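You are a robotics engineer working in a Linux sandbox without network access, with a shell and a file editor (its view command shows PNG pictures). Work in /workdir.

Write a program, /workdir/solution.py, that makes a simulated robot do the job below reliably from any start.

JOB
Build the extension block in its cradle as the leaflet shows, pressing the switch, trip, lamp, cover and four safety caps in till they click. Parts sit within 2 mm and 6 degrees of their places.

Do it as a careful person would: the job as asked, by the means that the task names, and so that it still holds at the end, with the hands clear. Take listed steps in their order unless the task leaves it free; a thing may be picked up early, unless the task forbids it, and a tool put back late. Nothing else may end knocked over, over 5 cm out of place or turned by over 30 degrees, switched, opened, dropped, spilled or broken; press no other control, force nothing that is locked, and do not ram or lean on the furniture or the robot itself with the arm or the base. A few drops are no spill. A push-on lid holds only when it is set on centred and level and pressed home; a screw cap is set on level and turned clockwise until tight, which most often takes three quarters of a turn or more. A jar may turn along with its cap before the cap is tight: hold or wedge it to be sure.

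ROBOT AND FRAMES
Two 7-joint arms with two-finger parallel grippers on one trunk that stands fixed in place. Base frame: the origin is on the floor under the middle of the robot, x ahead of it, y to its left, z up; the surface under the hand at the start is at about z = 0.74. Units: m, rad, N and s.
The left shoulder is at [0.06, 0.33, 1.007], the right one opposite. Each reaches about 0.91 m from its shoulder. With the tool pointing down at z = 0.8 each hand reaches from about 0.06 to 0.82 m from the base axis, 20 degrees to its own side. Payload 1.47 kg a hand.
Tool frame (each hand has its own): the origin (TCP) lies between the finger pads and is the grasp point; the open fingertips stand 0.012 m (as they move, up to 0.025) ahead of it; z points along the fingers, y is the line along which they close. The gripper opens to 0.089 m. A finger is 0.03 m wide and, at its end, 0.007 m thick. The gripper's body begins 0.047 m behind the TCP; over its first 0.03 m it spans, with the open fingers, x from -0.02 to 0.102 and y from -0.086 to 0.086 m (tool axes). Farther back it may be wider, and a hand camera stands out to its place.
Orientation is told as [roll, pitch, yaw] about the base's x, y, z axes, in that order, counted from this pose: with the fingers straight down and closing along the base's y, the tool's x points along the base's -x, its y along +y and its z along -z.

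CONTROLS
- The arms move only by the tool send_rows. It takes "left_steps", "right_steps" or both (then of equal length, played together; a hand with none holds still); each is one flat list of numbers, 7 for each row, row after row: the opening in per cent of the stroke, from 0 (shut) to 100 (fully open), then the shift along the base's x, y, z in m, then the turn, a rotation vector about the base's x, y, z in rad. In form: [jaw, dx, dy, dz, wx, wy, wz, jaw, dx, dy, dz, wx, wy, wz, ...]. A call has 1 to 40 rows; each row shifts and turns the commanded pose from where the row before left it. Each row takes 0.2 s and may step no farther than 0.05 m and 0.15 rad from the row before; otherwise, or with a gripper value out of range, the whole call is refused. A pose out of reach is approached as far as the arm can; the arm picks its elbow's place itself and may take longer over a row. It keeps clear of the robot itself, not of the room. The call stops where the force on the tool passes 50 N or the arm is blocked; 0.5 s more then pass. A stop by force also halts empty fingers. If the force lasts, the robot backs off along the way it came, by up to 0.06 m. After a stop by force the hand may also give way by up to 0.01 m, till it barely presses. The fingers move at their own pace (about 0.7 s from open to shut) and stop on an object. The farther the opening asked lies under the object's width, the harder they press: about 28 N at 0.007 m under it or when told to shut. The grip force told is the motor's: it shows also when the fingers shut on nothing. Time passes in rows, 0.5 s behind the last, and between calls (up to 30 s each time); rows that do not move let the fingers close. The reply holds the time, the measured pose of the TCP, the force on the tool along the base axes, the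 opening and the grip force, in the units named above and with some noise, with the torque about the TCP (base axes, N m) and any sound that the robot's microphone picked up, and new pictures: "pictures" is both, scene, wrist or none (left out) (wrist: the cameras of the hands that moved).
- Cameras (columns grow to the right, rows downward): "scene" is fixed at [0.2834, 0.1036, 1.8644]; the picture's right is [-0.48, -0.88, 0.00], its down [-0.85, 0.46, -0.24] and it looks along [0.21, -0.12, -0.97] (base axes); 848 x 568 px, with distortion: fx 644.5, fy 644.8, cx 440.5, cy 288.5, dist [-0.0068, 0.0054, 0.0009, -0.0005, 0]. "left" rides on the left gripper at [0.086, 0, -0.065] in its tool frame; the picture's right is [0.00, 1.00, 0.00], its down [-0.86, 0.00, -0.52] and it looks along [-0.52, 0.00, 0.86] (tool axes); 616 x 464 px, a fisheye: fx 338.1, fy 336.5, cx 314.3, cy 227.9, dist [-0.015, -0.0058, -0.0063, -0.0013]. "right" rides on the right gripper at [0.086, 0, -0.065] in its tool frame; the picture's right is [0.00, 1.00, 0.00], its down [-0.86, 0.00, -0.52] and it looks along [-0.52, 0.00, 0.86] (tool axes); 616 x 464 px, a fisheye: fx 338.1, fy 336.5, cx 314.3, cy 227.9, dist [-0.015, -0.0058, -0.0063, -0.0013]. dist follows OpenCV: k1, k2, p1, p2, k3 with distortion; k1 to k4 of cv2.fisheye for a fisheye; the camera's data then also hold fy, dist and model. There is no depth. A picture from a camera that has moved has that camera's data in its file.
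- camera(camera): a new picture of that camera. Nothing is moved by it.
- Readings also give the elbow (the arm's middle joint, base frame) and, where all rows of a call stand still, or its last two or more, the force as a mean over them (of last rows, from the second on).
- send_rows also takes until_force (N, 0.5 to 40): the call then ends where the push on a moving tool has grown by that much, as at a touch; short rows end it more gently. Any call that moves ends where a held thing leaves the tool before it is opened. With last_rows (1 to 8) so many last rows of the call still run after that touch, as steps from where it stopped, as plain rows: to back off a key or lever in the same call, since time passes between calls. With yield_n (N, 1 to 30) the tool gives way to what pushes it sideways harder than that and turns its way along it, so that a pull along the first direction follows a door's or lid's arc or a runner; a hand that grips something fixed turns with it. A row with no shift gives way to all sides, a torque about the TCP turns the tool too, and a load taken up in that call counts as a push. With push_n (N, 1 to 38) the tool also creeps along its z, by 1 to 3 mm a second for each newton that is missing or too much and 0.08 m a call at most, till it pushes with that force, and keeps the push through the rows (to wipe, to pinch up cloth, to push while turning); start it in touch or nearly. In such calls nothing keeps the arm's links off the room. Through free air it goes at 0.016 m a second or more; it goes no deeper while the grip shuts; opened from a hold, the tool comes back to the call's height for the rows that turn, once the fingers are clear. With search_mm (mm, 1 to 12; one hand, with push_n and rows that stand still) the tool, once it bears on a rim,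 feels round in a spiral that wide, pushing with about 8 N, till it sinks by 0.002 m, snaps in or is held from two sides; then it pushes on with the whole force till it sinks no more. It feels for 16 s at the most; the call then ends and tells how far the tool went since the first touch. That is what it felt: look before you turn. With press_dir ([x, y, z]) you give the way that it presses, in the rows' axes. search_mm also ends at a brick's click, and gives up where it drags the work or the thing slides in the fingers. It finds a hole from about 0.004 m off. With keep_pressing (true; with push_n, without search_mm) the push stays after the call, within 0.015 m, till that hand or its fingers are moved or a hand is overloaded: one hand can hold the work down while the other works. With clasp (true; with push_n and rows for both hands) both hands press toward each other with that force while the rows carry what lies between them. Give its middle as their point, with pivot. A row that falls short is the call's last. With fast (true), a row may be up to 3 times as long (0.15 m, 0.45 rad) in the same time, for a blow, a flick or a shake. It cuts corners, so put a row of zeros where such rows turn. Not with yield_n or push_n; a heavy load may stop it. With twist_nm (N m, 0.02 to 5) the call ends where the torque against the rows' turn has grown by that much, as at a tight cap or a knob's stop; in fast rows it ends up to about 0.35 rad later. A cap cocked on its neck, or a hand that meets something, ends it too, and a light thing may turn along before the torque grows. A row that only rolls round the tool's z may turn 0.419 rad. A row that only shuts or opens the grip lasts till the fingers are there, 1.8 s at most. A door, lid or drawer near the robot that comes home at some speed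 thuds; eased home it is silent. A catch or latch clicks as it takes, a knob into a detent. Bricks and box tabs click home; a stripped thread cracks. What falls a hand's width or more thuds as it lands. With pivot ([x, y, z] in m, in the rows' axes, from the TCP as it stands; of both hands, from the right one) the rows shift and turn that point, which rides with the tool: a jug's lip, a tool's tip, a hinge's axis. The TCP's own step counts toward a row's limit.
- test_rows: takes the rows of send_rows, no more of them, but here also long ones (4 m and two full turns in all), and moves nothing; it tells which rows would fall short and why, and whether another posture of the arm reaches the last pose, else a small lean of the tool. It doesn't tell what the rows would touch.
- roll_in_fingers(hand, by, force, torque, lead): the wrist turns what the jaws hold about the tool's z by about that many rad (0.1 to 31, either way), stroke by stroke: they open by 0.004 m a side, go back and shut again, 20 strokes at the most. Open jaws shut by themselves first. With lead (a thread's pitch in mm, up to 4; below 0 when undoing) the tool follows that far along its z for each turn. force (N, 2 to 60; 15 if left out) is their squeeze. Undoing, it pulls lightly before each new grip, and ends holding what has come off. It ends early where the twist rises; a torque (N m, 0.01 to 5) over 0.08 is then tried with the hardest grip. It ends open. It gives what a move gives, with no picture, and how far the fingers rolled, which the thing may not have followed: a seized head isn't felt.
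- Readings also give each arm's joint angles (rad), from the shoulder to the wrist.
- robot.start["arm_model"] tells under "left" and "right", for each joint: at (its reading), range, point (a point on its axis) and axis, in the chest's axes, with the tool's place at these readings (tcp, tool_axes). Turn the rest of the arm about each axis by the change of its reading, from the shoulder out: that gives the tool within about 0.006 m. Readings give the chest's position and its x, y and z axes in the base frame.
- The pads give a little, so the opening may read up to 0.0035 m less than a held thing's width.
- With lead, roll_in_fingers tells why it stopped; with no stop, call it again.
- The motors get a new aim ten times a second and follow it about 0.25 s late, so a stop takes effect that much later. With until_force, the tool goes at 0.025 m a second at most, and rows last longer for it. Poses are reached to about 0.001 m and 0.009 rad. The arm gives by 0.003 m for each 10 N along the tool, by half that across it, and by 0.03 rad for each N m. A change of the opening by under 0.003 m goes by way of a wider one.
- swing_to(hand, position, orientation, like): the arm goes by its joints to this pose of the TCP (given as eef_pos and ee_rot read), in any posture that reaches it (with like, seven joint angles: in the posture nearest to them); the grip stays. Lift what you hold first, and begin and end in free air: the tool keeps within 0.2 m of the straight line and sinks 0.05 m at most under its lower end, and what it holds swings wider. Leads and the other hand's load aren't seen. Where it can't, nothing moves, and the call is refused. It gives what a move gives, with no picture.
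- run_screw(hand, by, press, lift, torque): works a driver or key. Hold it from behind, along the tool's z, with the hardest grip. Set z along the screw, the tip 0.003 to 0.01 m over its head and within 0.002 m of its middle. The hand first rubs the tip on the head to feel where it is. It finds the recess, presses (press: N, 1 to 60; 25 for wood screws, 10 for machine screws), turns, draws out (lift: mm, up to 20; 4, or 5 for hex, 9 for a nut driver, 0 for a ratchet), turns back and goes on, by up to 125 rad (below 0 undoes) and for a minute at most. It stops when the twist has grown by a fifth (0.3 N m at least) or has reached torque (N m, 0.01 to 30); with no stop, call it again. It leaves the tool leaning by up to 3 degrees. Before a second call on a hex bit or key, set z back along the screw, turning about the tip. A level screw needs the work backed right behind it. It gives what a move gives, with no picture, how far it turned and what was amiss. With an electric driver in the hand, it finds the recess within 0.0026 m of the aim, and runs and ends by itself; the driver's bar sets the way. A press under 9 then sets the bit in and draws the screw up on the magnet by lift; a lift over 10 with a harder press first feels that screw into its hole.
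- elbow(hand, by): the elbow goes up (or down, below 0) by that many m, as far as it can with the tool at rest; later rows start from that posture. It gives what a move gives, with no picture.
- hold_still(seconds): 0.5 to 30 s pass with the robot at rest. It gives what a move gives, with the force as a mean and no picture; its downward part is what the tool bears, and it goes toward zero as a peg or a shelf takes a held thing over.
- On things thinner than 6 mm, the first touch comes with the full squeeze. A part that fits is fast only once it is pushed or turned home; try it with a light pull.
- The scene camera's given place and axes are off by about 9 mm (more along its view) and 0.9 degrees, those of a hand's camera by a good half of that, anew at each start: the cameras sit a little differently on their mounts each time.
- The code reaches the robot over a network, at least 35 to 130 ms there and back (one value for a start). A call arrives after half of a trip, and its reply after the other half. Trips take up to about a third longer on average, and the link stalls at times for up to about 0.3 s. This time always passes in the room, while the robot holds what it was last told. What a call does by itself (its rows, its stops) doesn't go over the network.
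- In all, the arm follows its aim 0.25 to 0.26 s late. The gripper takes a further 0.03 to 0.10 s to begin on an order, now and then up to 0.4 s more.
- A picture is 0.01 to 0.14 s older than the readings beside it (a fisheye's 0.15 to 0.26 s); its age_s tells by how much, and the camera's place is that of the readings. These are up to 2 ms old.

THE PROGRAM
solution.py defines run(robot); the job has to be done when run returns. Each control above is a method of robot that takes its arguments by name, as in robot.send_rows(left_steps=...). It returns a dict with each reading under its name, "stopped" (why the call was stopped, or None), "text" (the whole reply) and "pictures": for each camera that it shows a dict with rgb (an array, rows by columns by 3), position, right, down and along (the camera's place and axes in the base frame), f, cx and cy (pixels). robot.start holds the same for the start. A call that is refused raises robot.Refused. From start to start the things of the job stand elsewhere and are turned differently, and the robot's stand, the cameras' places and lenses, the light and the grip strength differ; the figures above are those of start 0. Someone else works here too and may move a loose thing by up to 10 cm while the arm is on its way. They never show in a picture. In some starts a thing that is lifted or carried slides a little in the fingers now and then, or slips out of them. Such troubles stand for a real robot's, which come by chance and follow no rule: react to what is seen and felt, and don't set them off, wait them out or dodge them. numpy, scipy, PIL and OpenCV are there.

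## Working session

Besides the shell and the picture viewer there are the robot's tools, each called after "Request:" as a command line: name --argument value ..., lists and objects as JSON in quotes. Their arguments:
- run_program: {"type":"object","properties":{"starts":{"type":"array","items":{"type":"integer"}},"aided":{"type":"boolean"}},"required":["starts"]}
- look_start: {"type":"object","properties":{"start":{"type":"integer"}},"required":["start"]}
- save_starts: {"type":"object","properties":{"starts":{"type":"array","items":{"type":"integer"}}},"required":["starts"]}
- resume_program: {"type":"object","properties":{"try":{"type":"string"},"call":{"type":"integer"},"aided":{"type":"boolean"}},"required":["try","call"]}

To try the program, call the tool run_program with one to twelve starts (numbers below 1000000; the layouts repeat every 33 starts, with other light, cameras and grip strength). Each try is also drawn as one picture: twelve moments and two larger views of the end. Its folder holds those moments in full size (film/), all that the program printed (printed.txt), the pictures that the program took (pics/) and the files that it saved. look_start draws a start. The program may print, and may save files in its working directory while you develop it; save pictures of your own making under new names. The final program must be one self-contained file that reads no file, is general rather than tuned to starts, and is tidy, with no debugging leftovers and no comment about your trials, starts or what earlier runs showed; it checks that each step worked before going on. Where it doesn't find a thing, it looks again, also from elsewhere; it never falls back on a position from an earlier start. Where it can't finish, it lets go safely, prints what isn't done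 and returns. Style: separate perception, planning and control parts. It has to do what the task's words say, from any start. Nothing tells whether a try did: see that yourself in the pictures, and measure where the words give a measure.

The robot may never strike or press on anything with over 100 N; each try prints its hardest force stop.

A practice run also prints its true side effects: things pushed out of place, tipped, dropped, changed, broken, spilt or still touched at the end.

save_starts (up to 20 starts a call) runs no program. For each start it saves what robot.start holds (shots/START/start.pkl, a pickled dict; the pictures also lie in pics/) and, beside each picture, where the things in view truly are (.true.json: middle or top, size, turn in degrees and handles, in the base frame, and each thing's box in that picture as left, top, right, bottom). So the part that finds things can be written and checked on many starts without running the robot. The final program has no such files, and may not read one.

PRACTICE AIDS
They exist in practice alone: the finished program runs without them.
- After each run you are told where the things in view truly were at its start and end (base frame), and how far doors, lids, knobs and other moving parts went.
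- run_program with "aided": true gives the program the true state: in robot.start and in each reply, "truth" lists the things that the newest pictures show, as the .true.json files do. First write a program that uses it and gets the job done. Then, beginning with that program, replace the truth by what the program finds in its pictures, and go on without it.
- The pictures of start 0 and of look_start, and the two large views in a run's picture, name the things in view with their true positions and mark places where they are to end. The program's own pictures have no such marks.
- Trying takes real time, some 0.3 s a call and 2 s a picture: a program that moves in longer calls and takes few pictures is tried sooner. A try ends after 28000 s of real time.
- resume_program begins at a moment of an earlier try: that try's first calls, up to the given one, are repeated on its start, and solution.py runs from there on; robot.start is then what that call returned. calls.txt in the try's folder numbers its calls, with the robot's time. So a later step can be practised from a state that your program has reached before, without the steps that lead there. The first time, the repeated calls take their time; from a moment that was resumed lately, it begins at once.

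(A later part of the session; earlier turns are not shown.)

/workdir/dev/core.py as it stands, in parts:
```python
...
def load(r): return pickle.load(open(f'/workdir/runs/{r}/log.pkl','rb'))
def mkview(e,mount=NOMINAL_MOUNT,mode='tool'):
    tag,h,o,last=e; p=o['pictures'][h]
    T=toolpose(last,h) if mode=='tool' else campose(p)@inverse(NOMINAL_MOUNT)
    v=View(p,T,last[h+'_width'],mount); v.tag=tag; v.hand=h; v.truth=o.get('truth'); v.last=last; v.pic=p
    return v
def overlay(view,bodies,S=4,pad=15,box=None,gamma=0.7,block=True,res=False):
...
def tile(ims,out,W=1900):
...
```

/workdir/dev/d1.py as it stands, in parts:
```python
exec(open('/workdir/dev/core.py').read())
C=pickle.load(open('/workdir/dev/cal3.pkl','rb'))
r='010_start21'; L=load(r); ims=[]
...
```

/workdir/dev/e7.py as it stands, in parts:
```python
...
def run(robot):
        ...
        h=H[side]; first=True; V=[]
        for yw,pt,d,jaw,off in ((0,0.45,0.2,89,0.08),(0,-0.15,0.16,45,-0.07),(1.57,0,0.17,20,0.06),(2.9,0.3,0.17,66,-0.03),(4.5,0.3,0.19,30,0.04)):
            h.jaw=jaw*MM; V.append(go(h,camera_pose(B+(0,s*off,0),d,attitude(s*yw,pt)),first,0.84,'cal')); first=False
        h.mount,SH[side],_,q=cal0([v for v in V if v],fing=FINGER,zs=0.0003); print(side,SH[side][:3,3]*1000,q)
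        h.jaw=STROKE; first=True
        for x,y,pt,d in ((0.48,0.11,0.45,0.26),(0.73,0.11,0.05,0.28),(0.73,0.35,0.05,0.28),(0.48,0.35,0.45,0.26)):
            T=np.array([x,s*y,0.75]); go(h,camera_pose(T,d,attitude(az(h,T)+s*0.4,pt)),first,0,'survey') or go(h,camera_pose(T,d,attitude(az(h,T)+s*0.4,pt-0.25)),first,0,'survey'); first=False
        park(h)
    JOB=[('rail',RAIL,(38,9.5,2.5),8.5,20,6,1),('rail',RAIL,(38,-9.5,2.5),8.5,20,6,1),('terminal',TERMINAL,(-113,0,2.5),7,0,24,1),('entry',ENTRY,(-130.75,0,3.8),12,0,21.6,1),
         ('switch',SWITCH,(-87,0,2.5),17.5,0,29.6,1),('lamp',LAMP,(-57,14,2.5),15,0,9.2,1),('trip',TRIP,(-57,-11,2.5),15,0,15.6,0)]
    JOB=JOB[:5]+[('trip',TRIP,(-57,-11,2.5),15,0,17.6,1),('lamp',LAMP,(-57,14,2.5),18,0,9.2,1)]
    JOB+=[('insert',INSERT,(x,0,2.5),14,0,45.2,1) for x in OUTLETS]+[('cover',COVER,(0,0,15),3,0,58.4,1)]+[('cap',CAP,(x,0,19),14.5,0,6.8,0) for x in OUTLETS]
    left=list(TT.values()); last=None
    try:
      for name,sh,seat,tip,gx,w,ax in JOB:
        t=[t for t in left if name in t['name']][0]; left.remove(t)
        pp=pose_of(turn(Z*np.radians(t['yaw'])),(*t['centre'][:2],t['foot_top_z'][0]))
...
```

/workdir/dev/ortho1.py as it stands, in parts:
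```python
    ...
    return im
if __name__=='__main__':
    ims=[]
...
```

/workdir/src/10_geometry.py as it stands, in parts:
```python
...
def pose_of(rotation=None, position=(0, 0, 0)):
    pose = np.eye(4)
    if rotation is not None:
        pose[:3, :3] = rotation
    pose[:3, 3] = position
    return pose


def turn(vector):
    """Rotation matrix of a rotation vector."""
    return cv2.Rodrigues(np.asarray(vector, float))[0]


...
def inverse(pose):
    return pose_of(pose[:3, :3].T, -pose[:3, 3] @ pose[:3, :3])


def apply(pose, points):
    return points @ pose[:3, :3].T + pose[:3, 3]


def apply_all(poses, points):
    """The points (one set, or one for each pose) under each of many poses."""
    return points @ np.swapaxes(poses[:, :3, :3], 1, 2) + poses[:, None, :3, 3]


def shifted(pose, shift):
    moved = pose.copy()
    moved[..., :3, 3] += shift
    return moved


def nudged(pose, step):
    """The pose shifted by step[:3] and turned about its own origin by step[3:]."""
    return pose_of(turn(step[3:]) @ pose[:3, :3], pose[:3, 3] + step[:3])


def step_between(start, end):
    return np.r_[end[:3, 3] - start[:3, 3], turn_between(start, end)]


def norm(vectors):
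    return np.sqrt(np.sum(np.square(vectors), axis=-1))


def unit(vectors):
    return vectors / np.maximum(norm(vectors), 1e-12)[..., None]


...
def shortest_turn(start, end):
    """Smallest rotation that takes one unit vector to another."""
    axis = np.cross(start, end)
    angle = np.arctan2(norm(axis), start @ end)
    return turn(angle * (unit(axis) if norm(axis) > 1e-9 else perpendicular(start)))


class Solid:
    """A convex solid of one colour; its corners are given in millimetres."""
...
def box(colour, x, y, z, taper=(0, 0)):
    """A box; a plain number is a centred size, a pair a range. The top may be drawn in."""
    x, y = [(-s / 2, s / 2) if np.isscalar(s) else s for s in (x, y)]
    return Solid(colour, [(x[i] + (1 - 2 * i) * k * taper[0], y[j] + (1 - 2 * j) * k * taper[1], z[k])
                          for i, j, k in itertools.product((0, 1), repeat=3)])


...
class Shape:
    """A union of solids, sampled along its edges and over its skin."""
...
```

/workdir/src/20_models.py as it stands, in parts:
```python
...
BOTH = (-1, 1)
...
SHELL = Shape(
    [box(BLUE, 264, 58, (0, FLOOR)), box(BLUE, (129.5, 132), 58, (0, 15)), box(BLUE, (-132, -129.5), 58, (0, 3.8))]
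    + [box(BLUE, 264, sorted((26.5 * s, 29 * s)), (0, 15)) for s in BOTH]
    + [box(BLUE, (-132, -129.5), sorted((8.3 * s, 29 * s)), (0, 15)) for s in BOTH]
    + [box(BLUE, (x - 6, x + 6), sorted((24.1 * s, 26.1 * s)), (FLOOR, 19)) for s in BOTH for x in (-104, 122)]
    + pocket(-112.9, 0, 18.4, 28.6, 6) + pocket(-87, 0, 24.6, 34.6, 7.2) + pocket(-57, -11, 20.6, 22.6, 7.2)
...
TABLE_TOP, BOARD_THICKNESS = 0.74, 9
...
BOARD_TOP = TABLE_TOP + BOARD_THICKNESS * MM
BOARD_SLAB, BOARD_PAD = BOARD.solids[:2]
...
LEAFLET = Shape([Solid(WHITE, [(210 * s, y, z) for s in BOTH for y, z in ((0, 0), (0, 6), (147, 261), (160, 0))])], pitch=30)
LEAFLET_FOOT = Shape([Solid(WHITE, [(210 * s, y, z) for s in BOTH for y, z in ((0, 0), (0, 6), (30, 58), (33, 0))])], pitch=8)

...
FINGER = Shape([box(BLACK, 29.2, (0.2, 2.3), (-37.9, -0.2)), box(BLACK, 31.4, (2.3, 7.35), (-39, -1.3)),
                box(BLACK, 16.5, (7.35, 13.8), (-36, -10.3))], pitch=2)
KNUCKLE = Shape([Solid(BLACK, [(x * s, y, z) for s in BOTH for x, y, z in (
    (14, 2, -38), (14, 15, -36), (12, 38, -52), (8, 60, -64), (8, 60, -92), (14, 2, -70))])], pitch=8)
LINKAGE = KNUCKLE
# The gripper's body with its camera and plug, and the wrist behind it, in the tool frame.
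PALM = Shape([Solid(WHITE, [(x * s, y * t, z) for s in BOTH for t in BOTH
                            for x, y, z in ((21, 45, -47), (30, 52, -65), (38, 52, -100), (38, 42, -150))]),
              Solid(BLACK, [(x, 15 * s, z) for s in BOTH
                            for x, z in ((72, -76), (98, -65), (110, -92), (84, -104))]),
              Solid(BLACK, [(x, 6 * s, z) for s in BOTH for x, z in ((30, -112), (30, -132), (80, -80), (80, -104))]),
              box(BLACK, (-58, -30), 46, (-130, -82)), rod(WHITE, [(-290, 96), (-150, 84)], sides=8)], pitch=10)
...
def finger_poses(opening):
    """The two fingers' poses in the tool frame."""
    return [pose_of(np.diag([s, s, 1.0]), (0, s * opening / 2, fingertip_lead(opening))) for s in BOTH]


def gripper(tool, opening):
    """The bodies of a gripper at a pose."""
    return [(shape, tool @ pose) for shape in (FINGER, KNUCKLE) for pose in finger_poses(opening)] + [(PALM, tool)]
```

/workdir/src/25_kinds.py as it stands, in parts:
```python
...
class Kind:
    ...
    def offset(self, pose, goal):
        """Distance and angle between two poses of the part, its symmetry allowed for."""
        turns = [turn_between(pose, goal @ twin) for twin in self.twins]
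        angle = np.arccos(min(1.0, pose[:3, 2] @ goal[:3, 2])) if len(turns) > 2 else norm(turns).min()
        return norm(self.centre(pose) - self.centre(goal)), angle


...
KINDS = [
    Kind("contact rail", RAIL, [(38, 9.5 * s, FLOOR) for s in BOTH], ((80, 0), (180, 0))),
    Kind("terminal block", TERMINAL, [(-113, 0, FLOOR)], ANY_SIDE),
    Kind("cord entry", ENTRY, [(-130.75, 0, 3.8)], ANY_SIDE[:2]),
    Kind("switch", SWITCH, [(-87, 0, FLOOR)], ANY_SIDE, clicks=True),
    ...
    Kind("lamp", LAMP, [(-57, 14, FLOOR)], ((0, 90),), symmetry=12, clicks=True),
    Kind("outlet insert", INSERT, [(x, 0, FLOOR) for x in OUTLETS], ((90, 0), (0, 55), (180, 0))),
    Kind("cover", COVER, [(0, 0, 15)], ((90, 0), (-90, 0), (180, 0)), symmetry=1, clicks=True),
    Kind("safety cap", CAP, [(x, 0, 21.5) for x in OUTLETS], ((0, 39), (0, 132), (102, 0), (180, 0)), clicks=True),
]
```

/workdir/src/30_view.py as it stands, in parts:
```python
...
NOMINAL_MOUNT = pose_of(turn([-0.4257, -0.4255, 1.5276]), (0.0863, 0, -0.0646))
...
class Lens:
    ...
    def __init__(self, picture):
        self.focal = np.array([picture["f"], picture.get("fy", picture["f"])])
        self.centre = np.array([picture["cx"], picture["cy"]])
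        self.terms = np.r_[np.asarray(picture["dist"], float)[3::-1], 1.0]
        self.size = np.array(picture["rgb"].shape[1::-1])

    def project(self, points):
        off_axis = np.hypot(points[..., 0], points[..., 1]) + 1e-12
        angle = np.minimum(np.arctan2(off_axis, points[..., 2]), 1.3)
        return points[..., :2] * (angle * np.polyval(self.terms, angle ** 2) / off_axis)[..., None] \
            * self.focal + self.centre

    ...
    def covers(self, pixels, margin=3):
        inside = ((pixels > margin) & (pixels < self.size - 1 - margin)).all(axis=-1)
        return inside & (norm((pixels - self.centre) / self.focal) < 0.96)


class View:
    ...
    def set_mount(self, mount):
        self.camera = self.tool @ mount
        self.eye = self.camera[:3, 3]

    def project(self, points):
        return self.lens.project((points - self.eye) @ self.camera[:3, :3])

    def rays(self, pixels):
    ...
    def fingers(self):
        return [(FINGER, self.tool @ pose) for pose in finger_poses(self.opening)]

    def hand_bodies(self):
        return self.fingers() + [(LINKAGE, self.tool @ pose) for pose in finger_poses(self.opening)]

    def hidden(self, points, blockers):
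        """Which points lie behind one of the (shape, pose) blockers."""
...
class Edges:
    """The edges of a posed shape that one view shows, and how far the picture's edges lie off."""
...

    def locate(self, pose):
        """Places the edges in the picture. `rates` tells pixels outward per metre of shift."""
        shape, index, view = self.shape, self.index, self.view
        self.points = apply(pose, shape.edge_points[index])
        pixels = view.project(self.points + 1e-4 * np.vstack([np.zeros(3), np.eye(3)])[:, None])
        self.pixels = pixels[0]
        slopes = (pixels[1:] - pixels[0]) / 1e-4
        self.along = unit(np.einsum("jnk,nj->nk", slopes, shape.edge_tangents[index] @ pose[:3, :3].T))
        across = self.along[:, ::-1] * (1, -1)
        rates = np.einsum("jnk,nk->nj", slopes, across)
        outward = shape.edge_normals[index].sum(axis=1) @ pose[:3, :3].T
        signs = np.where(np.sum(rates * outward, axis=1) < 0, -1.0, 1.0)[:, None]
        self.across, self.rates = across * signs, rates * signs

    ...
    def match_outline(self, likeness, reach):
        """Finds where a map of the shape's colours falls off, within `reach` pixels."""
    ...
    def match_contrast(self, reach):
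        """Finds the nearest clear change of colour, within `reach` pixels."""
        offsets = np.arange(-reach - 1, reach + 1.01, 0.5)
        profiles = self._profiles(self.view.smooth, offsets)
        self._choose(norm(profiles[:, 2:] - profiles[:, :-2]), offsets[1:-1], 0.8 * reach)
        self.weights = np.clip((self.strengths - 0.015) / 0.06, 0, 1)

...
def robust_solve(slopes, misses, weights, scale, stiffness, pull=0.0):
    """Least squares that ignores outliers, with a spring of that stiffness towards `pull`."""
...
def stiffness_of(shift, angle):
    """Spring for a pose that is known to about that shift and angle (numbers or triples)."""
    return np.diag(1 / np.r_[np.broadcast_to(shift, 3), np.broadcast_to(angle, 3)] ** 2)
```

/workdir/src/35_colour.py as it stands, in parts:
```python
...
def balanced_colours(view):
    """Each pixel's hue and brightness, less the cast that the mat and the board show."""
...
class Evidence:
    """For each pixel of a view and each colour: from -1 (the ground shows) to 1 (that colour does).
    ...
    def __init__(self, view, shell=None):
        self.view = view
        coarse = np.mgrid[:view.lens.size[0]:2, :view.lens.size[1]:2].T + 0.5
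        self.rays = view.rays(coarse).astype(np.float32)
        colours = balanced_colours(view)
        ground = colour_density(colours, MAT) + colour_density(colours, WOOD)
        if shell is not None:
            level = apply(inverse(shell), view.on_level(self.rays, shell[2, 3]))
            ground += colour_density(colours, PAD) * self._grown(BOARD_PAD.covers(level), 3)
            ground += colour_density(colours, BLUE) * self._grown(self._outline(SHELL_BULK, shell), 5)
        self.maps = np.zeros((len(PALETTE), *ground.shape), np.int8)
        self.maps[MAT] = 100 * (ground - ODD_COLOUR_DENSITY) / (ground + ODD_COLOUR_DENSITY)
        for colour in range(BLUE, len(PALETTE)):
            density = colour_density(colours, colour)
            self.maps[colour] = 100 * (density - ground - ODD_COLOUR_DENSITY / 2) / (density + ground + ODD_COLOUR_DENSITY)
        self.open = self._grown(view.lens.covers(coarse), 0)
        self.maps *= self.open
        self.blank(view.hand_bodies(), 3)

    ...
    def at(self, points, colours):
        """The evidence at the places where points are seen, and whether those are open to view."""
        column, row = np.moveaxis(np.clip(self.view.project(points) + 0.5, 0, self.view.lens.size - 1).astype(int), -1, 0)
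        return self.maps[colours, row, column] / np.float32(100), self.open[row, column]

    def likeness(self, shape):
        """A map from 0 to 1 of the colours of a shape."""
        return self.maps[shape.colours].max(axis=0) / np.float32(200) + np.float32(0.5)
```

View /workdir/v/a.png

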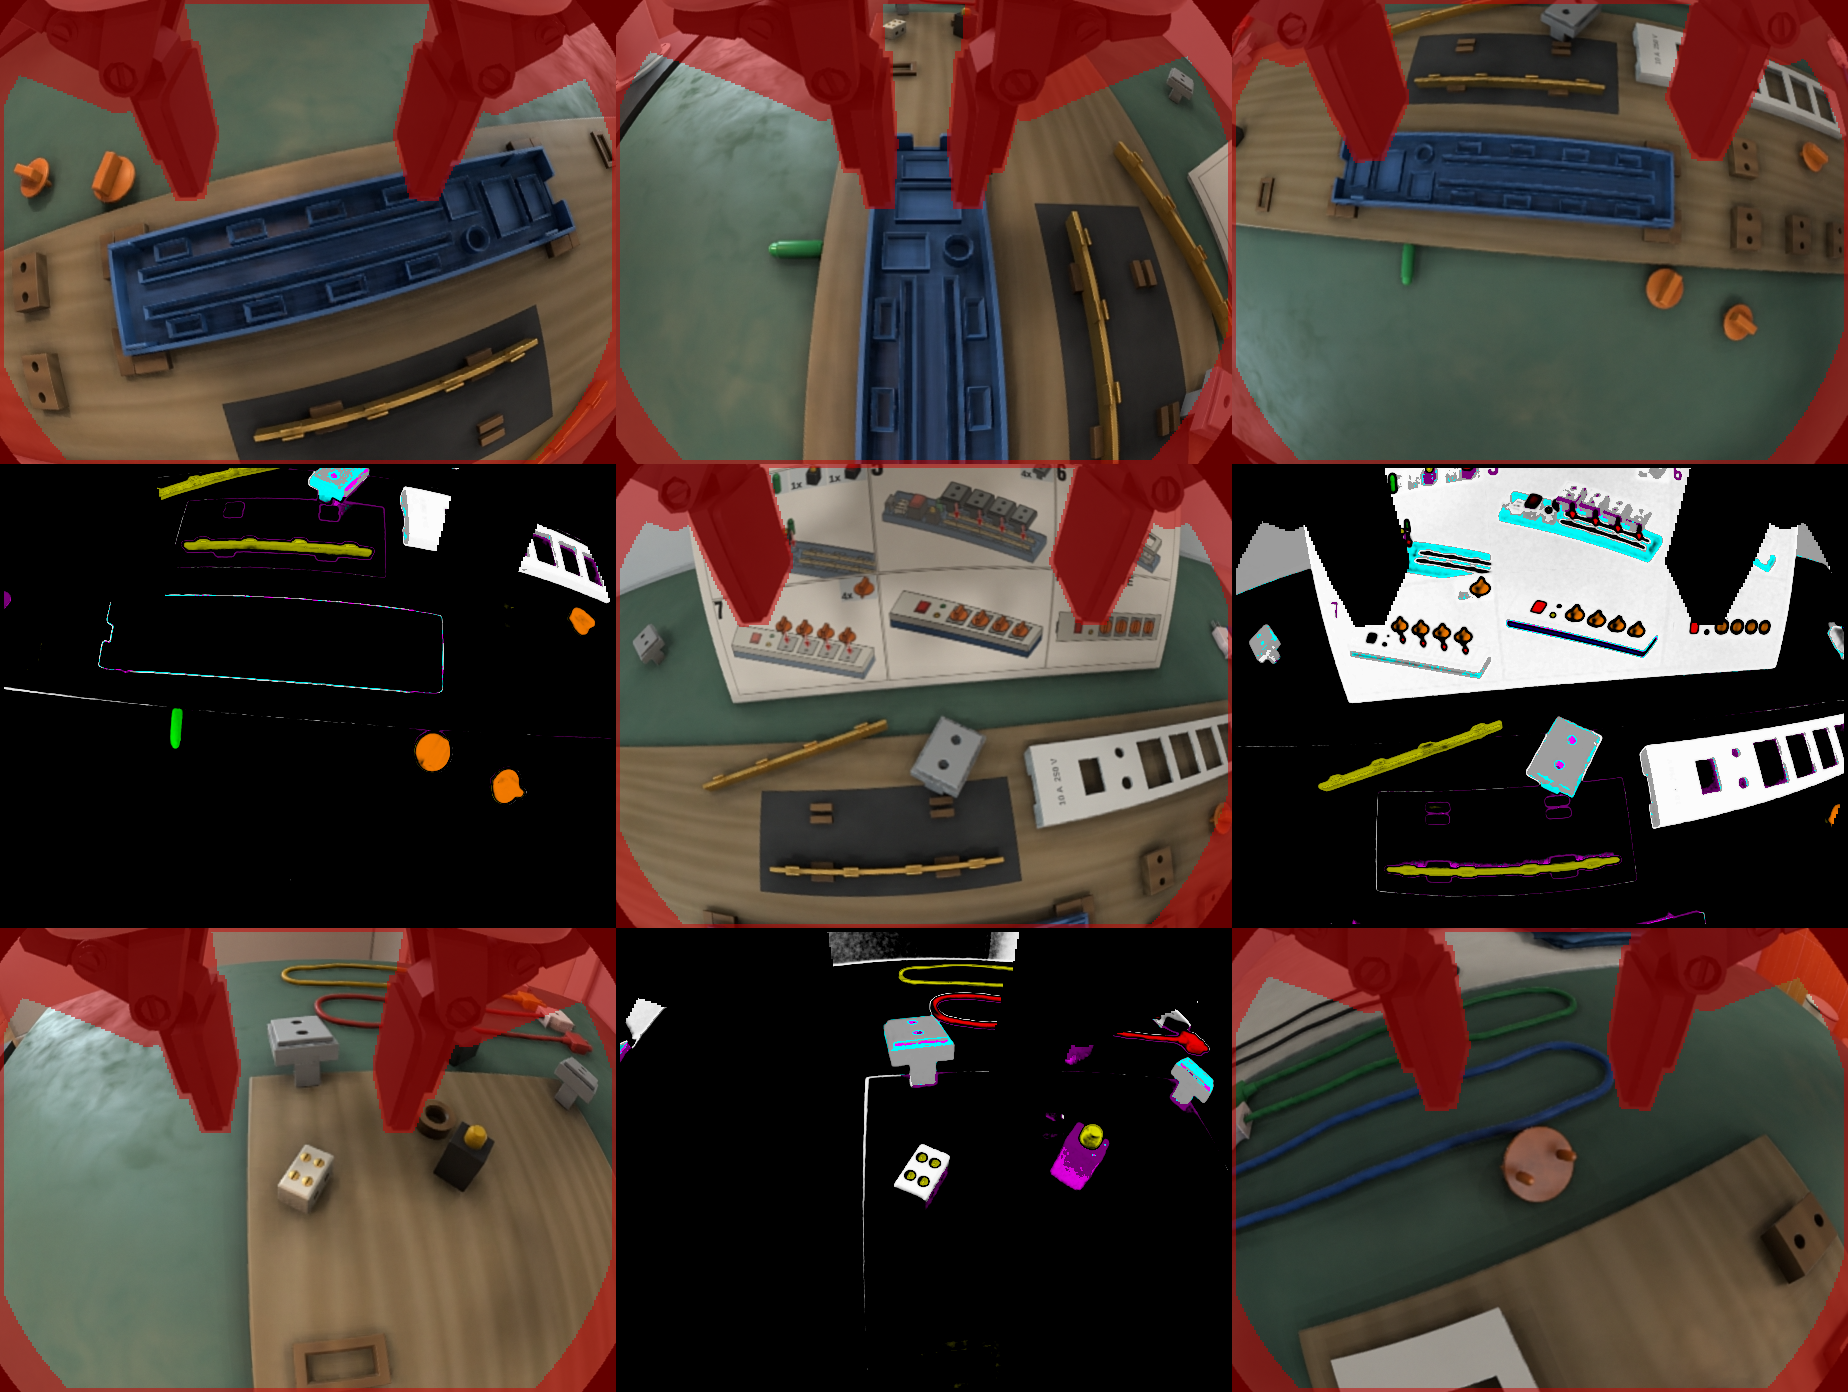

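```bash
cd /workdir && python - <<'E'
s=open('/workdir/src/20_models.py').read()
s=s.replace("LINKAGE = KNUCKLE\n","")
open('/workdir/src/20_models.py','w').write(s)
s=open('/workdir/src/30_view.py').read()
s=s.replace('''    def hand_bodies(self):
        return self.fingers() + [(LINKAGE, self.tool @ pose) for pose in finger_poses(self.opening)]

''','')
open('/workdir/src/30_view.py','w').write(s)
s=open('/workdir/src/35_colour.py').read()
s=s.replace("self.blank(view.hand_bodies(), 3)","self.blank(jaws(view.tool, view.opening), 3)")
open('/workdir/src/35_colour.py','w').write(s)
s=open('/workdir/src/20_models.py').read()
s=s[:s.index("def gripper(tool")]+'''def jaws(tool, opening):
    """The moving bodies of a gripper at a pose."""
    return [(shape, tool @ pose) for shape in (FINGER, KNUCKLE) for pose in finger_poses(opening)]


def gripper(tool, opening):
    return jaws(tool, opening) + [(PALM, tool)]


'''
open('/workdir/src/20_models.py','w').write(s)
E
cat > src/40_fit.py <<'E'
# ======================================================================================
# Perception: exact poses
# ======================================================================================

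FREE = stiffness_of(0.01, 0.3)
LEVEL = stiffness_of((0.02, 0.02, 1e-4), (1e-3, 1e-3, 0.5))
COARSE_TO_FINE = (9, 6, 4, 2.5, 2, 1.5)
FINE = (3, 2, 1.5, 1.5)
EDGE_SHARE = 0.15


def matched_edges(sight, shape, pose, reach, outline=False):
    """A shape's edges in one sight, matched by colour from afar or by contrast from near."""
    outline = outline or reach > 3
    edges = Edges(sight.view, shape, pose, outline_only=outline)
    edges.keep(sight.at(apply(pose, shape.edge_points[edges.index]), MAT)[1])
    edges.locate(pose)
    if outline:
        edges.match_outline(sight.likeness(shape), reach)
    else:
        edges.match_contrast(reach)
    return edges


def refine(sights, shape, pose, stiffness, reaches=COARSE_TO_FINE):
    """Fits a pose to the edges in the sights; a spring ties it to where it began."""
    centred = pose_of(position=shape.middle)
    start = pose = pose @ centred
    for reach in reaches:
        matches = [matched_edges(sight, shape, pose @ inverse(centred), reach) for sight in sights]
        pose = nudged(pose, robust_solve(
            np.vstack([edges.slopes(pose[:3, 3]) for edges in matches]), np.concatenate([e.misses for e in matches]),
            EDGE_SHARE * np.concatenate([e.weights for e in matches]), max(0.5, reach / 4), stiffness, step_between(pose, start)))
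    return pose @ inverse(centred)


def coverage(sights, kind, poses):
    """For each pose: the pixels that speak for it less those against, and all its pixels in view."""
    points, colours, areas = kind.aspects
    poses = poses.astype(np.float32)
    net, seen = np.zeros((2, len(poses)))
    centres = apply_all(poses, kind.shape.middle[None])[:, 0]
    for sight in sights:
        view = sight.view
        ways = view.eye - centres
        near = np.flatnonzero(-unit(ways) @ view.camera[:3, 2] > 0.6 - kind.shape.radius / norm(ways))
        aspect = np.argmax((ways[near, None] @ poses[near, :3, :3])[:, 0] @ kind.DIRECTIONS.T, axis=1)
        evidence, open_to_view = sight.at(apply_all(poses[near], points[aspect]), colours[aspect])
        pixels = areas[aspect] * (view.lens.focal[0] / norm(ways[near])) ** 2
        net[near] += pixels * evidence.mean(axis=1)
        seen[near] += pixels * open_to_view.mean(axis=1)
    return net, seen


class Sighting:
    """A pose of a part, with how well the sights bear it out."""

    def __init__(self, sights, kind, pose):
        self.kind, self.pose = kind, pose
        (self.net,), (self.seen,) = coverage(sights, kind, pose[None])
        self.fill = self.net / max(self.seen, 1)
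        outlines = [matched_edges(sight, kind.shape, pose, 3, outline=True) for sight in sights]
        self.rim = self._share([edges.weights * (np.abs(edges.misses) < 2.5) for edges in outlines])
        creases = [matched_edges(sight, kind.shape, pose, 2) for sight in sights]
        self.sharp = self._share([edges.weights * np.exp(-edges.misses ** 2) for edges in creases])
        self.merit = self.net * (self.rim + self.sharp)

    @staticmethod
    def _share(values):
        values = np.concatenate(values)
        return values.sum() / (len(values) + 3)


def calibrate(views, shell):
    """Fits a hand camera's mount, and the shell's pose, to views of the shell and the fingers."""
    mount, start = NOMINAL_MOUNT, shell
    sights = [Evidence(view) for view in views]
    wobbles = np.zeros((len(views), 6))
    springs = [stiffness_of(0.01, 0.015), stiffness_of((0.05, 0.05, 3e-4), (1e-4, 1e-4, 0.1))]
    springs = np.diag(np.concatenate([np.diag(s) for s in springs + [stiffness_of(3e-4, 0.002)] * len(views)]))
    for reach in (30, 20, 12, 8, 4, 2.5, 2, 1.5, 1.5):
        slopes, matches = [], []
        for k, sight in enumerate(sights):
            view = sight.view
            view.set_mount(mount)
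            to_tool = np.kron(np.eye(2), view.tool[:3, :3])
            for _, pose in view.fingers() if reach < 3 else ():
                matches.append(Edges(view, FINGER, pose))
                matches[-1].locate(pose)
                matches[-1].match_contrast(reach)
                slopes.append(np.pad(-matches[-1].slopes(view.eye) @ to_tool, ((0, 0), (0, len(springs) - 6))))
            view.set_mount(inverse(view.tool) @ nudged(view.camera, wobbles[k]))
            matches.append(matched_edges(sight, SHELL, shell, reach))
            by_camera = -matches[-1].slopes(view.eye)
            slopes.append(np.hstack([by_camera @ to_tool, matches[-1].slopes(shell[:3, 3]),
                                     np.kron(np.eye(len(views))[k], by_camera)]))
        misses, weights = np.concatenate([e.misses for e in matches]), np.concatenate([e.weights for e in matches])
        pull = np.r_[step_between(mount, NOMINAL_MOUNT), step_between(shell, start), -wobbles.ravel()]
        step = robust_solve(np.vstack(slopes), misses, 0.1 * weights, max(0.5, reach / 4), springs, pull)
        mount, shell = nudged(mount, step[:6]), nudged(shell, step[6:12])
        wobbles += step[12:].reshape(-1, 6)
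    return mount, shell, np.mean(np.abs(misses[weights > 0.5]) < 0.7)


E
cat > src/45_search.py <<'E'
# ======================================================================================
# Perception: finding things
# ======================================================================================

WORK_AREA = np.array([(0.26, -0.62), (0.97, 0.62)])


def ground_level(shell, points):
    """The height of the board or the table under points."""
    if shell is None:
        return np.full(points.shape[:-1], BOARD_TOP)
    return np.where(BOARD_SLAB.covers(apply(inverse(shell), points)), shell[2, 3], TABLE_TOP)


def turned_copies(poses, count, span=2 * np.pi):
    """Each pose turned about the z axis in `count` even steps."""
    return (np.array([pose_of(turn(Z * span * k / count)) for k in range(count)])[:, None] @ poses).reshape(-1, 4, 4)


class Finder:
    """Searches a few sights for the things that lie on the bench."""

    CELL = 0.003

    def __init__(self, sights, shell):
        self.sights, self.shell = sights, shell
        self.random = np.random.default_rng(0)

    def blank(self, bodies):
        for sight in self.sights:
            sight.blank(bodies)

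    def consensus(self, area, colours, height):
        """A grid of points that high over the ground, and what the sights say of these colours there."""
        points = np.mgrid[area[0, 0]:area[1, 0]:self.CELL, area[0, 1]:area[1, 1]:self.CELL, 0:1].reshape(3, -1).T
        points[:, 2] = ground_level(self.shell, points) + height
        sums, weights = np.zeros((2, len(points)))
        for sight in self.sights:
            evidence, open_to_view = sight.at(points, np.array(colours)[:, None])
            weight = open_to_view * (0.25 / norm(points - sight.view.eye)) ** 4
            sums += weight * evidence.max(axis=0)
            weights += weight
        return points, sums / (weights + 0.02)

    def _seeds(self, kind, area, count):
        colours = [colour for colour in kind.shape.colours if colour != HOLE]
        points, values = self.consensus(area, colours, kind.shape.size.min() / 2 + 0.002 * 0)
        values = cv2.GaussianBlur(np.maximum(values, 0).reshape(len(np.unique(points[:, 0])), -1), (0, 0), 1.2)
        spacing = int(max(0.009, 0.15 * kind.shape.size.max()) / self.CELL)
        values = values + 0.2 * cv2.GaussianBlur(values, (0, 0), spacing)
        peaks = np.flatnonzero((values == cv2.dilate(values, np.ones((2 * spacing + 1,) * 2))) & (values > 0.12))
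        return points[peaks[np.argsort(-values.ravel()[peaks])][:count]]

    def _grounded(self, kind, poses, heights):
        centres = apply_all(poses, kind.shape.middle[None])[:, 0]
        return shifted(poses, np.outer(ground_level(self.shell, centres) + heights - centres[:, 2], Z))

    def climb(self, kind, poses, scales, level, tries=24):
        """Improves each pose by random steps of shrinking size, along the ground or in every way."""
        shape = kind.shape
        arms = np.sqrt(shape.size @ shape.size - shape.size ** 2) / 2
        spread = np.r_[0.003 + 0.06 * shape.size, 0.005 / arms]
        for scale in scales:
            steps = self.random.normal(size=(len(poses), tries, 6)) * spread * scale
            steps *= self.random.random(steps.shape) < 0.6
            steps[:, 0] = 0
            steps = steps.reshape(len(poses), -1, 3) @ np.swapaxes(poses[:, :3, :3], 1, 2)
            steps = steps.reshape(-1, 6) * ((1, 1, 0, 0, 0, 1) if level else 1)
            trials = np.repeat(poses, tries, axis=0)
            centres = apply_all(trials, shape.middle[None])[:, 0]
            trials[:, :3, :3] = Rotation.from_rotvec(steps[:, 3:]).as_matrix() @ trials[:, :3, :3]
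            trials[:, :3, 3] = centres + steps[:, :3] - trials[:, :3, :3] @ shape.middle
            net = coverage(self.sights, kind, trials)[0].reshape(len(poses), tries)
            poses = trials.reshape(len(poses), tries, 4, 4)[np.arange(len(poses)), net.argmax(axis=1)]
        return poses, net.max(axis=1)

    def _guesses(self, kind, seeds, places):
        """Rough poses: one for each way of lying, at each of the best few places."""
        count = int(np.clip(kind.shape.size.max() / 0.004, 12, 48))
        guesses = []
        for seed, rest in itertools.product(seeds, kind.rests):
            poses = shifted(turned_copies(rest, count), seed * (1, 1, 0) + Z * ground_level(self.shell, seed))
            net = coverage(self.sights, kind, poses)[0].reshape(2, -1)
            guesses += list(poses[net.argmax(axis=1) + (0, count // 2)])
        if not guesses:
            return []
        poses, net = self.climb(kind, np.array(guesses), (1.5, 1), level=True, tries=16)
        poses = poses[np.argsort(-net)[:(len(net) + 1) // 2 + 8]]
        poses, net = self.climb(kind, poses, (1.5, 1, 0.7, 0.5), level=True)
        groups = []
        for pose in poses[np.argsort(-net)[:np.sum(net > 0)]]:
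            group = next((g for g in groups if kind.offset(pose, g[0])[0] < 0.4 * kind.shape.size.max()), None)
            if group is None:
                groups.append([pose])
            elif all(kind.offset(pose, other)[1] > 0.4 for other in group):
                group.append(pose)
        return groups[:places]

    def settle(self, kind, pose, reaches=COARSE_TO_FINE):
        """The exact pose near a rough one: resting on the ground, unless it clearly leans on something."""
        sights = [s for s in self.sights if coverage([s], kind, pose[None])[1][0] > 20] or self.sights
        free = refine(sights, kind.shape, pose, FREE, reaches)
        options = [Sighting(sights, kind, free)]
        ups = (kind.rests[:, None, 2:3, :3] @ kind.twins[:, :3, :3]).reshape(-1, 3)
        best = np.argmax(ups @ free[2, :3])
        for start in (free, pose):
            level = pose_of(start[:3, :3] @ shortest_turn(ups[best], start[2, :3]))
            centre = kind.centre(start)
            centre[2] = ground_level(self.shell, centre) + kind.centre(kind.rests[best // len(kind.twins)])[2]
            level = shifted(level, centre - kind.centre(level))
            options.append(Sighting(sights, kind, refine(sights, kind.shape, level, LEVEL, reaches[2:])))
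            options[-1].merit *= 1.08
            if kind.offset(options[-1].pose, pose)[0] < 0.002:
                break
        return max(options, key=lambda sighting: sighting.merit)

    def find(self, kind, area=WORK_AREA, places=3, seeds=40, thorough=False):
        """Sightings of a kind at different places in an area, the best first."""
        found = []
        for group in self._guesses(kind, self._seeds(kind, area, seeds), places):
            poses, net = self.climb(kind, np.array(group[:8]), (0.8, 0.8, 0.6, 0.6, 0.4, 0.3, 0.2), level=False, tries=32)
            order = np.argsort(-net)[:5 if thorough else 2]
            found.append(max((self.settle(kind, poses[k]) for k in order if net[k] > 0.75 * net.max()),
                             key=lambda sighting: sighting.merit))
        return sorted(found, key=lambda sighting: -sighting.merit)


E
python - <<'E'
s=open('/workdir/src/30_view.py').read()
s=s.replace('''    def locate(self, pose):''','''    def keep(self, wanted):
        self.index = self.index[wanted]

    def locate(self, pose):''')
s=s.replace('''        return self.lens.project((points - self.eye) @ self.camera[:3, :3])
''','''        camera = self.camera.astype(points.dtype)
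        return self.lens.project((points - camera[:3, 3]) @ camera[:3, :3])
''')
s=s.replace('''        self.focal = np.array([picture["f"], picture.get("fy", picture["f"])])
        self.centre = np.array([picture["cx"], picture["cy"]])
        self.terms = np.r_[np.asarray(picture["dist"], float)[3::-1], 1.0]
''','''        self.focal = np.array([picture["f"], picture.get("fy", picture["f"])], np.float32)
        self.centre = np.array([picture["cx"], picture["cy"]], np.float32)
        self.terms = np.array([*picture["dist"][3::-1], 1.0], np.float32)
''')
open('/workdir/src/30_view.py','w').write(s)
E
cat > dev/d2.py <<'E'
exec(open('/workdir/dev/core.py').read())
C=pickle.load(open('/workdir/dev/cal3.pkl','rb'))
KEY={'contact rail':'rail','terminal block':'terminal','cord entry':'entry','switch':'switch','trip':'trip','lamp':'lamp','outlet insert':'insert','cover':'cover','safety cap':'cap'}
def cmp(k,pose,T):
    c=k.centre(pose); ts=[t for t in T if KEY[k.name] in t['name']]
    if not ts: return 'none'
    t=min(ts,key=lambda t:norm(c-t['centre'])); d=norm(c-t['centre'])*1000
    return 'FALSE %s'%c if d>15 else 'd %.1f tilt %.0f/%d'%(d,np.degrees(np.arccos(pose[2,2])),t['tilt'])
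if __name__=='__main__':
  for r in sys.argv[1:]:
    L=load(r); B=C[(r,'left')][1]
    V=[mkview(e,C[(r,e[1])][0]) for e in L if e[0]=='survey']; T=list({(t['name'],tuple(t['centre'])):t for v in V for t in v.truth}.values())
    t0=time.time(); F=Finder([Evidence(v,B) for v in V],B); print(r,'ev',round(time.time()-t0,1))
    t0=time.time(); S=F.find(LEAFLET_KIND); s=S[0]; print('leaflet',[((inverse(B)@s.pose)[:3,3]*1000,round(s.merit),round(s.fill,2),round(s.rim,2),round(s.sharp,2),s.pose[:3,2]) for s in S],round(time.time()-t0,1))
    F.blank([(LEAFLET,s.pose)])
    for k in sorted(KINDS,key=lambda k:-k.shape.skin_areas.sum()):
        t0=time.time(); S=F.find(k,places=len(k.seats)+3); print(k.name,round(time.time()-t0,1))
        for s in S: print('    %6d seen %6d fill %.2f rim %.2f sharp %.2f'%(s.merit,s.seen,s.fill,s.rim,s.sharp),cmp(k,s.pose,T))
        F.blank([(k.shape,s.pose) for s in S[:len(k.seats)]])
E
python dev/d2.py 010_start21
```

```text
010_start21 ev 2.9
leaflet [(array([-197.828,  425.848,   12.26 ]), 19533, np.float64(0.89), np.float32(0.37), np.float64(0.33), array([-0.019,  0.055,  0.998])), (array([110.578, 298.665,  -9.273]), 17049, np.float64(0.84), np.float32(0.14), np.float64(0.24), array([-0.,  0.,  1.])), (array([-507.511,  498.708,   -9.27 ]), 1632, np.float64(0.79), np.float32(0.05), np.float64(0.06), array([-0.,  0.,  1.]))] 3.6
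cover 11.5
    118915 seen  68153 fill 0.93 rim 0.93 sharp 0.80 d 0.7 tilt 0/0
     14082 seen  46602 fill 0.72 rim 0.20 sharp 0.22 FALSE [ 0.771 -0.071  0.772]
     12628 seen  41386 fill 0.80 rim 0.17 sharp 0.21 FALSE [ 0.803 -0.231  0.767]
      5031 seen  21588 fill 0.76 rim 0.08 sharp 0.22 FALSE [ 0.877 -0.023  0.746]
outlet insert 8.9
     15275 seen  10090 fill 0.91 rim 0.88 sharp 0.66 d 1.0 tilt 0/0
      7879 seen   5242 fill 0.92 rim 0.97 sharp 0.66 d 0.7 tilt 13/13
      7595 seen   4872 fill 0.92 rim 0.95 sharp 0.74 d 0.7 tilt 13/13
      6381 seen   3985 fill 0.91 rim 0.96 sharp 0.67 d 1.0 tilt 0/0
      1839 seen   4893 fill 0.59 rim 0.30 sharp 0.34 FALSE [ 0.758 -0.049  0.759]
      1702 seen   4201 fill 0.73 rim 0.28 sharp 0.27 d 13.0 tilt 91/13
      1443 seen   4432 fill 0.54 rim 0.27 sharp 0.29 FALSE [ 0.763 -0.033  0.754]
contact rail 4.0
      7159 seen   6165 fill 0.68 rim 0.94 sharp 0.63 d 0.4 tilt 0/0
      4316 seen   5297 fill 0.63 rim 0.74 sharp 0.46 d 0.3 tilt 180/0
       -35 seen    157 fill -0.37 rim 0.23 sharp 0.34 FALSE [0.782 0.552 0.743]
switch 6.3
      7019 seen   5453 fill 0.75 rim 0.85 sharp 0.73 d 1.3 tilt 90/90
       360 seen   1559 fill 0.26 rim 0.46 sharp 0.42 FALSE [0.786 0.379 0.747]
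       267 seen   1553 fill 0.22 rim 0.44 sharp 0.35 FALSE [0.79  0.38  0.749]
        90 seen    323 fill 0.36 rim 0.26 sharp 0.53 FALSE [ 0.632 -0.215  0.763]
safety cap 6.6
      4116 seen   3017 fill 0.80 rim 0.92 sharp 0.78 d 1.9 tilt 1/0
      3018 seen   2473 fill 0.72 rim 0.92 sharp 0.78 d 1.3 tilt 0/0
      2362 seen   2032 fill 0.69 rim 0.87 sharp 0.69 d 0.9 tilt 0/0
       243 seen   1291 fill 0.27 rim 0.35 sharp 0.35 d 3.5 tilt 114/132
        96 seen    670 fill 0.51 rim 0.09 sharp 0.20 FALSE [0.475 0.591 0.767]
        79 seen    625 fill 0.36 rim 0.05 sharp 0.27 FALSE [0.444 0.591 0.75 ]
        41 seen    659 fill 0.54 rim 0.02 sharp 0.09 FALSE [0.485 0.594 0.764]
trip 4.7
      1303 seen   1649 fill 0.55 rim 0.82 sharp 0.52 d 0.8 tilt 0/0
        66 seen    361 fill 0.18 rim 0.39 sharp 0.58 FALSE [ 0.654 -0.212  0.757]
        51 seen    366 fill 0.13 rim 0.45 sharp 0.55 FALSE [ 0.655 -0.213  0.758]
        48 seen    205 fill 0.40 rim 0.29 sharp 0.26 FALSE [ 0.641 -0.241  0.758]
terminal block 9.1
      1051 seen   1934 fill 0.93 rim 0.29 sharp 0.25 FALSE [ 0.757 -0.179  0.747]
       976 seen   1960 fill 0.95 rim 0.30 sharp 0.22 FALSE [ 0.755 -0.149  0.771]
       857 seen   1864 fill 0.92 rim 0.26 sharp 0.21 FALSE [ 0.755 -0.112  0.747]
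       809 seen   2113 fill 0.92 rim 0.20 sharp 0.21 FALSE [ 0.746 -0.117  0.763]
cord entry 6.3
       828 seen    693 fill 0.75 rim 0.79 sharp 0.70 d 0.4 tilt 0/0
       280 seen   1208 fill 0.37 rim 0.20 sharp 0.42 FALSE [ 0.763 -0.051  0.756]
       245 seen   1229 fill 0.36 rim 0.20 sharp 0.35 FALSE [ 0.762 -0.061  0.756]
       230 seen   1208 fill 0.35 rim 0.19 sharp 0.37 FALSE [ 0.767 -0.052  0.755]
lamp 1.1
      1063 seen   1020 fill 0.66 rim 0.94 sharp 0.52 d 0.6 tilt 90/90
```

```bash
cd /workdir && python - <<'E'
s=open('/workdir/src/20_models.py').read()
a=s.index("LEAFLET_FOOT ="); b=s.index("\n",a)
s=s[:a]+'''LEAFLET_FOOT = Shape([Solid(WHITE, [(210 * s, y, z) for s in BOTH for y, z in ((0, 0), (0, 6), (14, 30), (15, 0))]),
                      box(MAT, 420, (-20, 0), (0, 0.1))], pitch=8)'''+s[b:]
open('/workdir/src/20_models.py','w').write(s)
s=open('/workdir/src/45_search.py').read()
s=s.replace("kind.shape.size.min() / 2 + 0.002 * 0)","kind.shape.size.min() / 2)")
s=s.rstrip()+'''

    def find_upright(self, kind, area, height, yaws):
        """The best level pose of a big thing, from a search all over an area."""
        places = np.mgrid[area[0][0]:area[1][0]:0.01, area[0][1]:area[1][1]:0.02, 0:1].reshape(3, -1).T + height * Z
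        poses = np.array([pose_of(rotation, place) for rotation in map(turn, np.outer(yaws, Z)) for place in places])
        poses = poses[np.argsort(-coverage(self.sights, kind, poses)[0])[:8]]
        poses, net = self.climb(kind, poses, (1, 1, 0.7, 0.5, 0.4, 0.3), level=True)
        return poses[np.argmax(net)]

    def find_leaflet(self):
        facing = np.arctan2(self.shell[1, 0], self.shell[0, 0]) + np.linspace(-0.3, 0.3, 7)
        pose = self.find_upright(LEAFLET_KIND, ((0.66, -0.4), (0.95, 0.4)), TABLE_TOP, facing)
        return refine(self.sights, LEAFLET, pose, LEVEL, (25, 15, 9, 6, 4))


'''
s=s.replace('''    def _grounded(self, kind, poses, heights):
        centres = apply_all(poses, kind.shape.middle[None])[:, 0]
        return shifted(poses, np.outer(ground_level(self.shell, centres) + heights - centres[:, 2], Z))

''','')
open('/workdir/src/45_search.py','w').write(s)
E
cat > dev/d3.py <<'E'
exec(open('/workdir/dev/d2.py').read().split("if __name__")[0])
ims=[]
for r in sorted({k[0] for k in C}):
    L=load(r); B=C[(r,'left')][1]
    V=[mkview(e,C[(r,e[1])][0]) for e in L if e[0]=='survey']
    F=Finder([Evidence(v,B) for v in V],B); t0=time.time(); p=F.find_leaflet(); d=inverse(B)@p; s=Sighting(F.sights,LEAFLET_KIND,p)
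    print(r,d[:3,3]*1000,np.arctan2(d[1,0],d[0,0]).round(3),round(time.time()-t0,1),s.fill)
    v=max(V,key=lambda v:len(Edges(v,LEAFLET,p).index)); ims.append(overlay(v,[(LEAFLET,p)],S=1,box=(0,150,616,464)))
tile(ims,'/workdir/v/a.png')
L=load('010_start21'); e=L[36]; v=mkview(e); c=balanced_colours(v); r,u=464-1-(1165-928),616-1-(1540-1232); print(c[r-3:r+3,u-3:u+3].mean((0,1)))
E
python dev/d3.py
```

```text
009_start0 [ 48.762 242.737  -9.302] -0.027 2.6 0.9443093257519459
009_start4 [  0.219 245.894  -9.252] 0.001 1.9 0.9384105387791304
009_start9 [316.286 116.546  -9.121] 0.005 2.0 0.45072693561248983
010_start1 [  0.615 237.76   -9.359] 0.062 1.8 0.9420606967458195
010_start10 [ 10.458 246.099  -9.047] -0.0 2.0 0.9128507927527153
010_start14 [ 33.785 237.154  -9.075] 0.034 1.5 0.9114899490540551
010_start21 [ 76.764 225.442  -9.269] 0.017 1.8 0.9291292415443128
010_start23 [262.073  96.568  -9.345] 0.078 2.0 0.464738037868518
010_start26 [-32.235 217.549  -9.298] 0.002 1.6 0.9441351560816866
010_start3 [ 96.517 222.837  -9.07 ] 0.027 1.6 0.9234828664796881
010_start30 [ 19.844 242.952  -9.108] 0.048 2.0 0.940161076118886
010_start31 [-102.439  244.89    -9.36 ] 0.04 1.7 0.9046186131305171
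010_start7 [-139.209  251.937   -9.262] -0.009 1.8 0.937979338263338
[ 0.276 -0.105  5.068]
```

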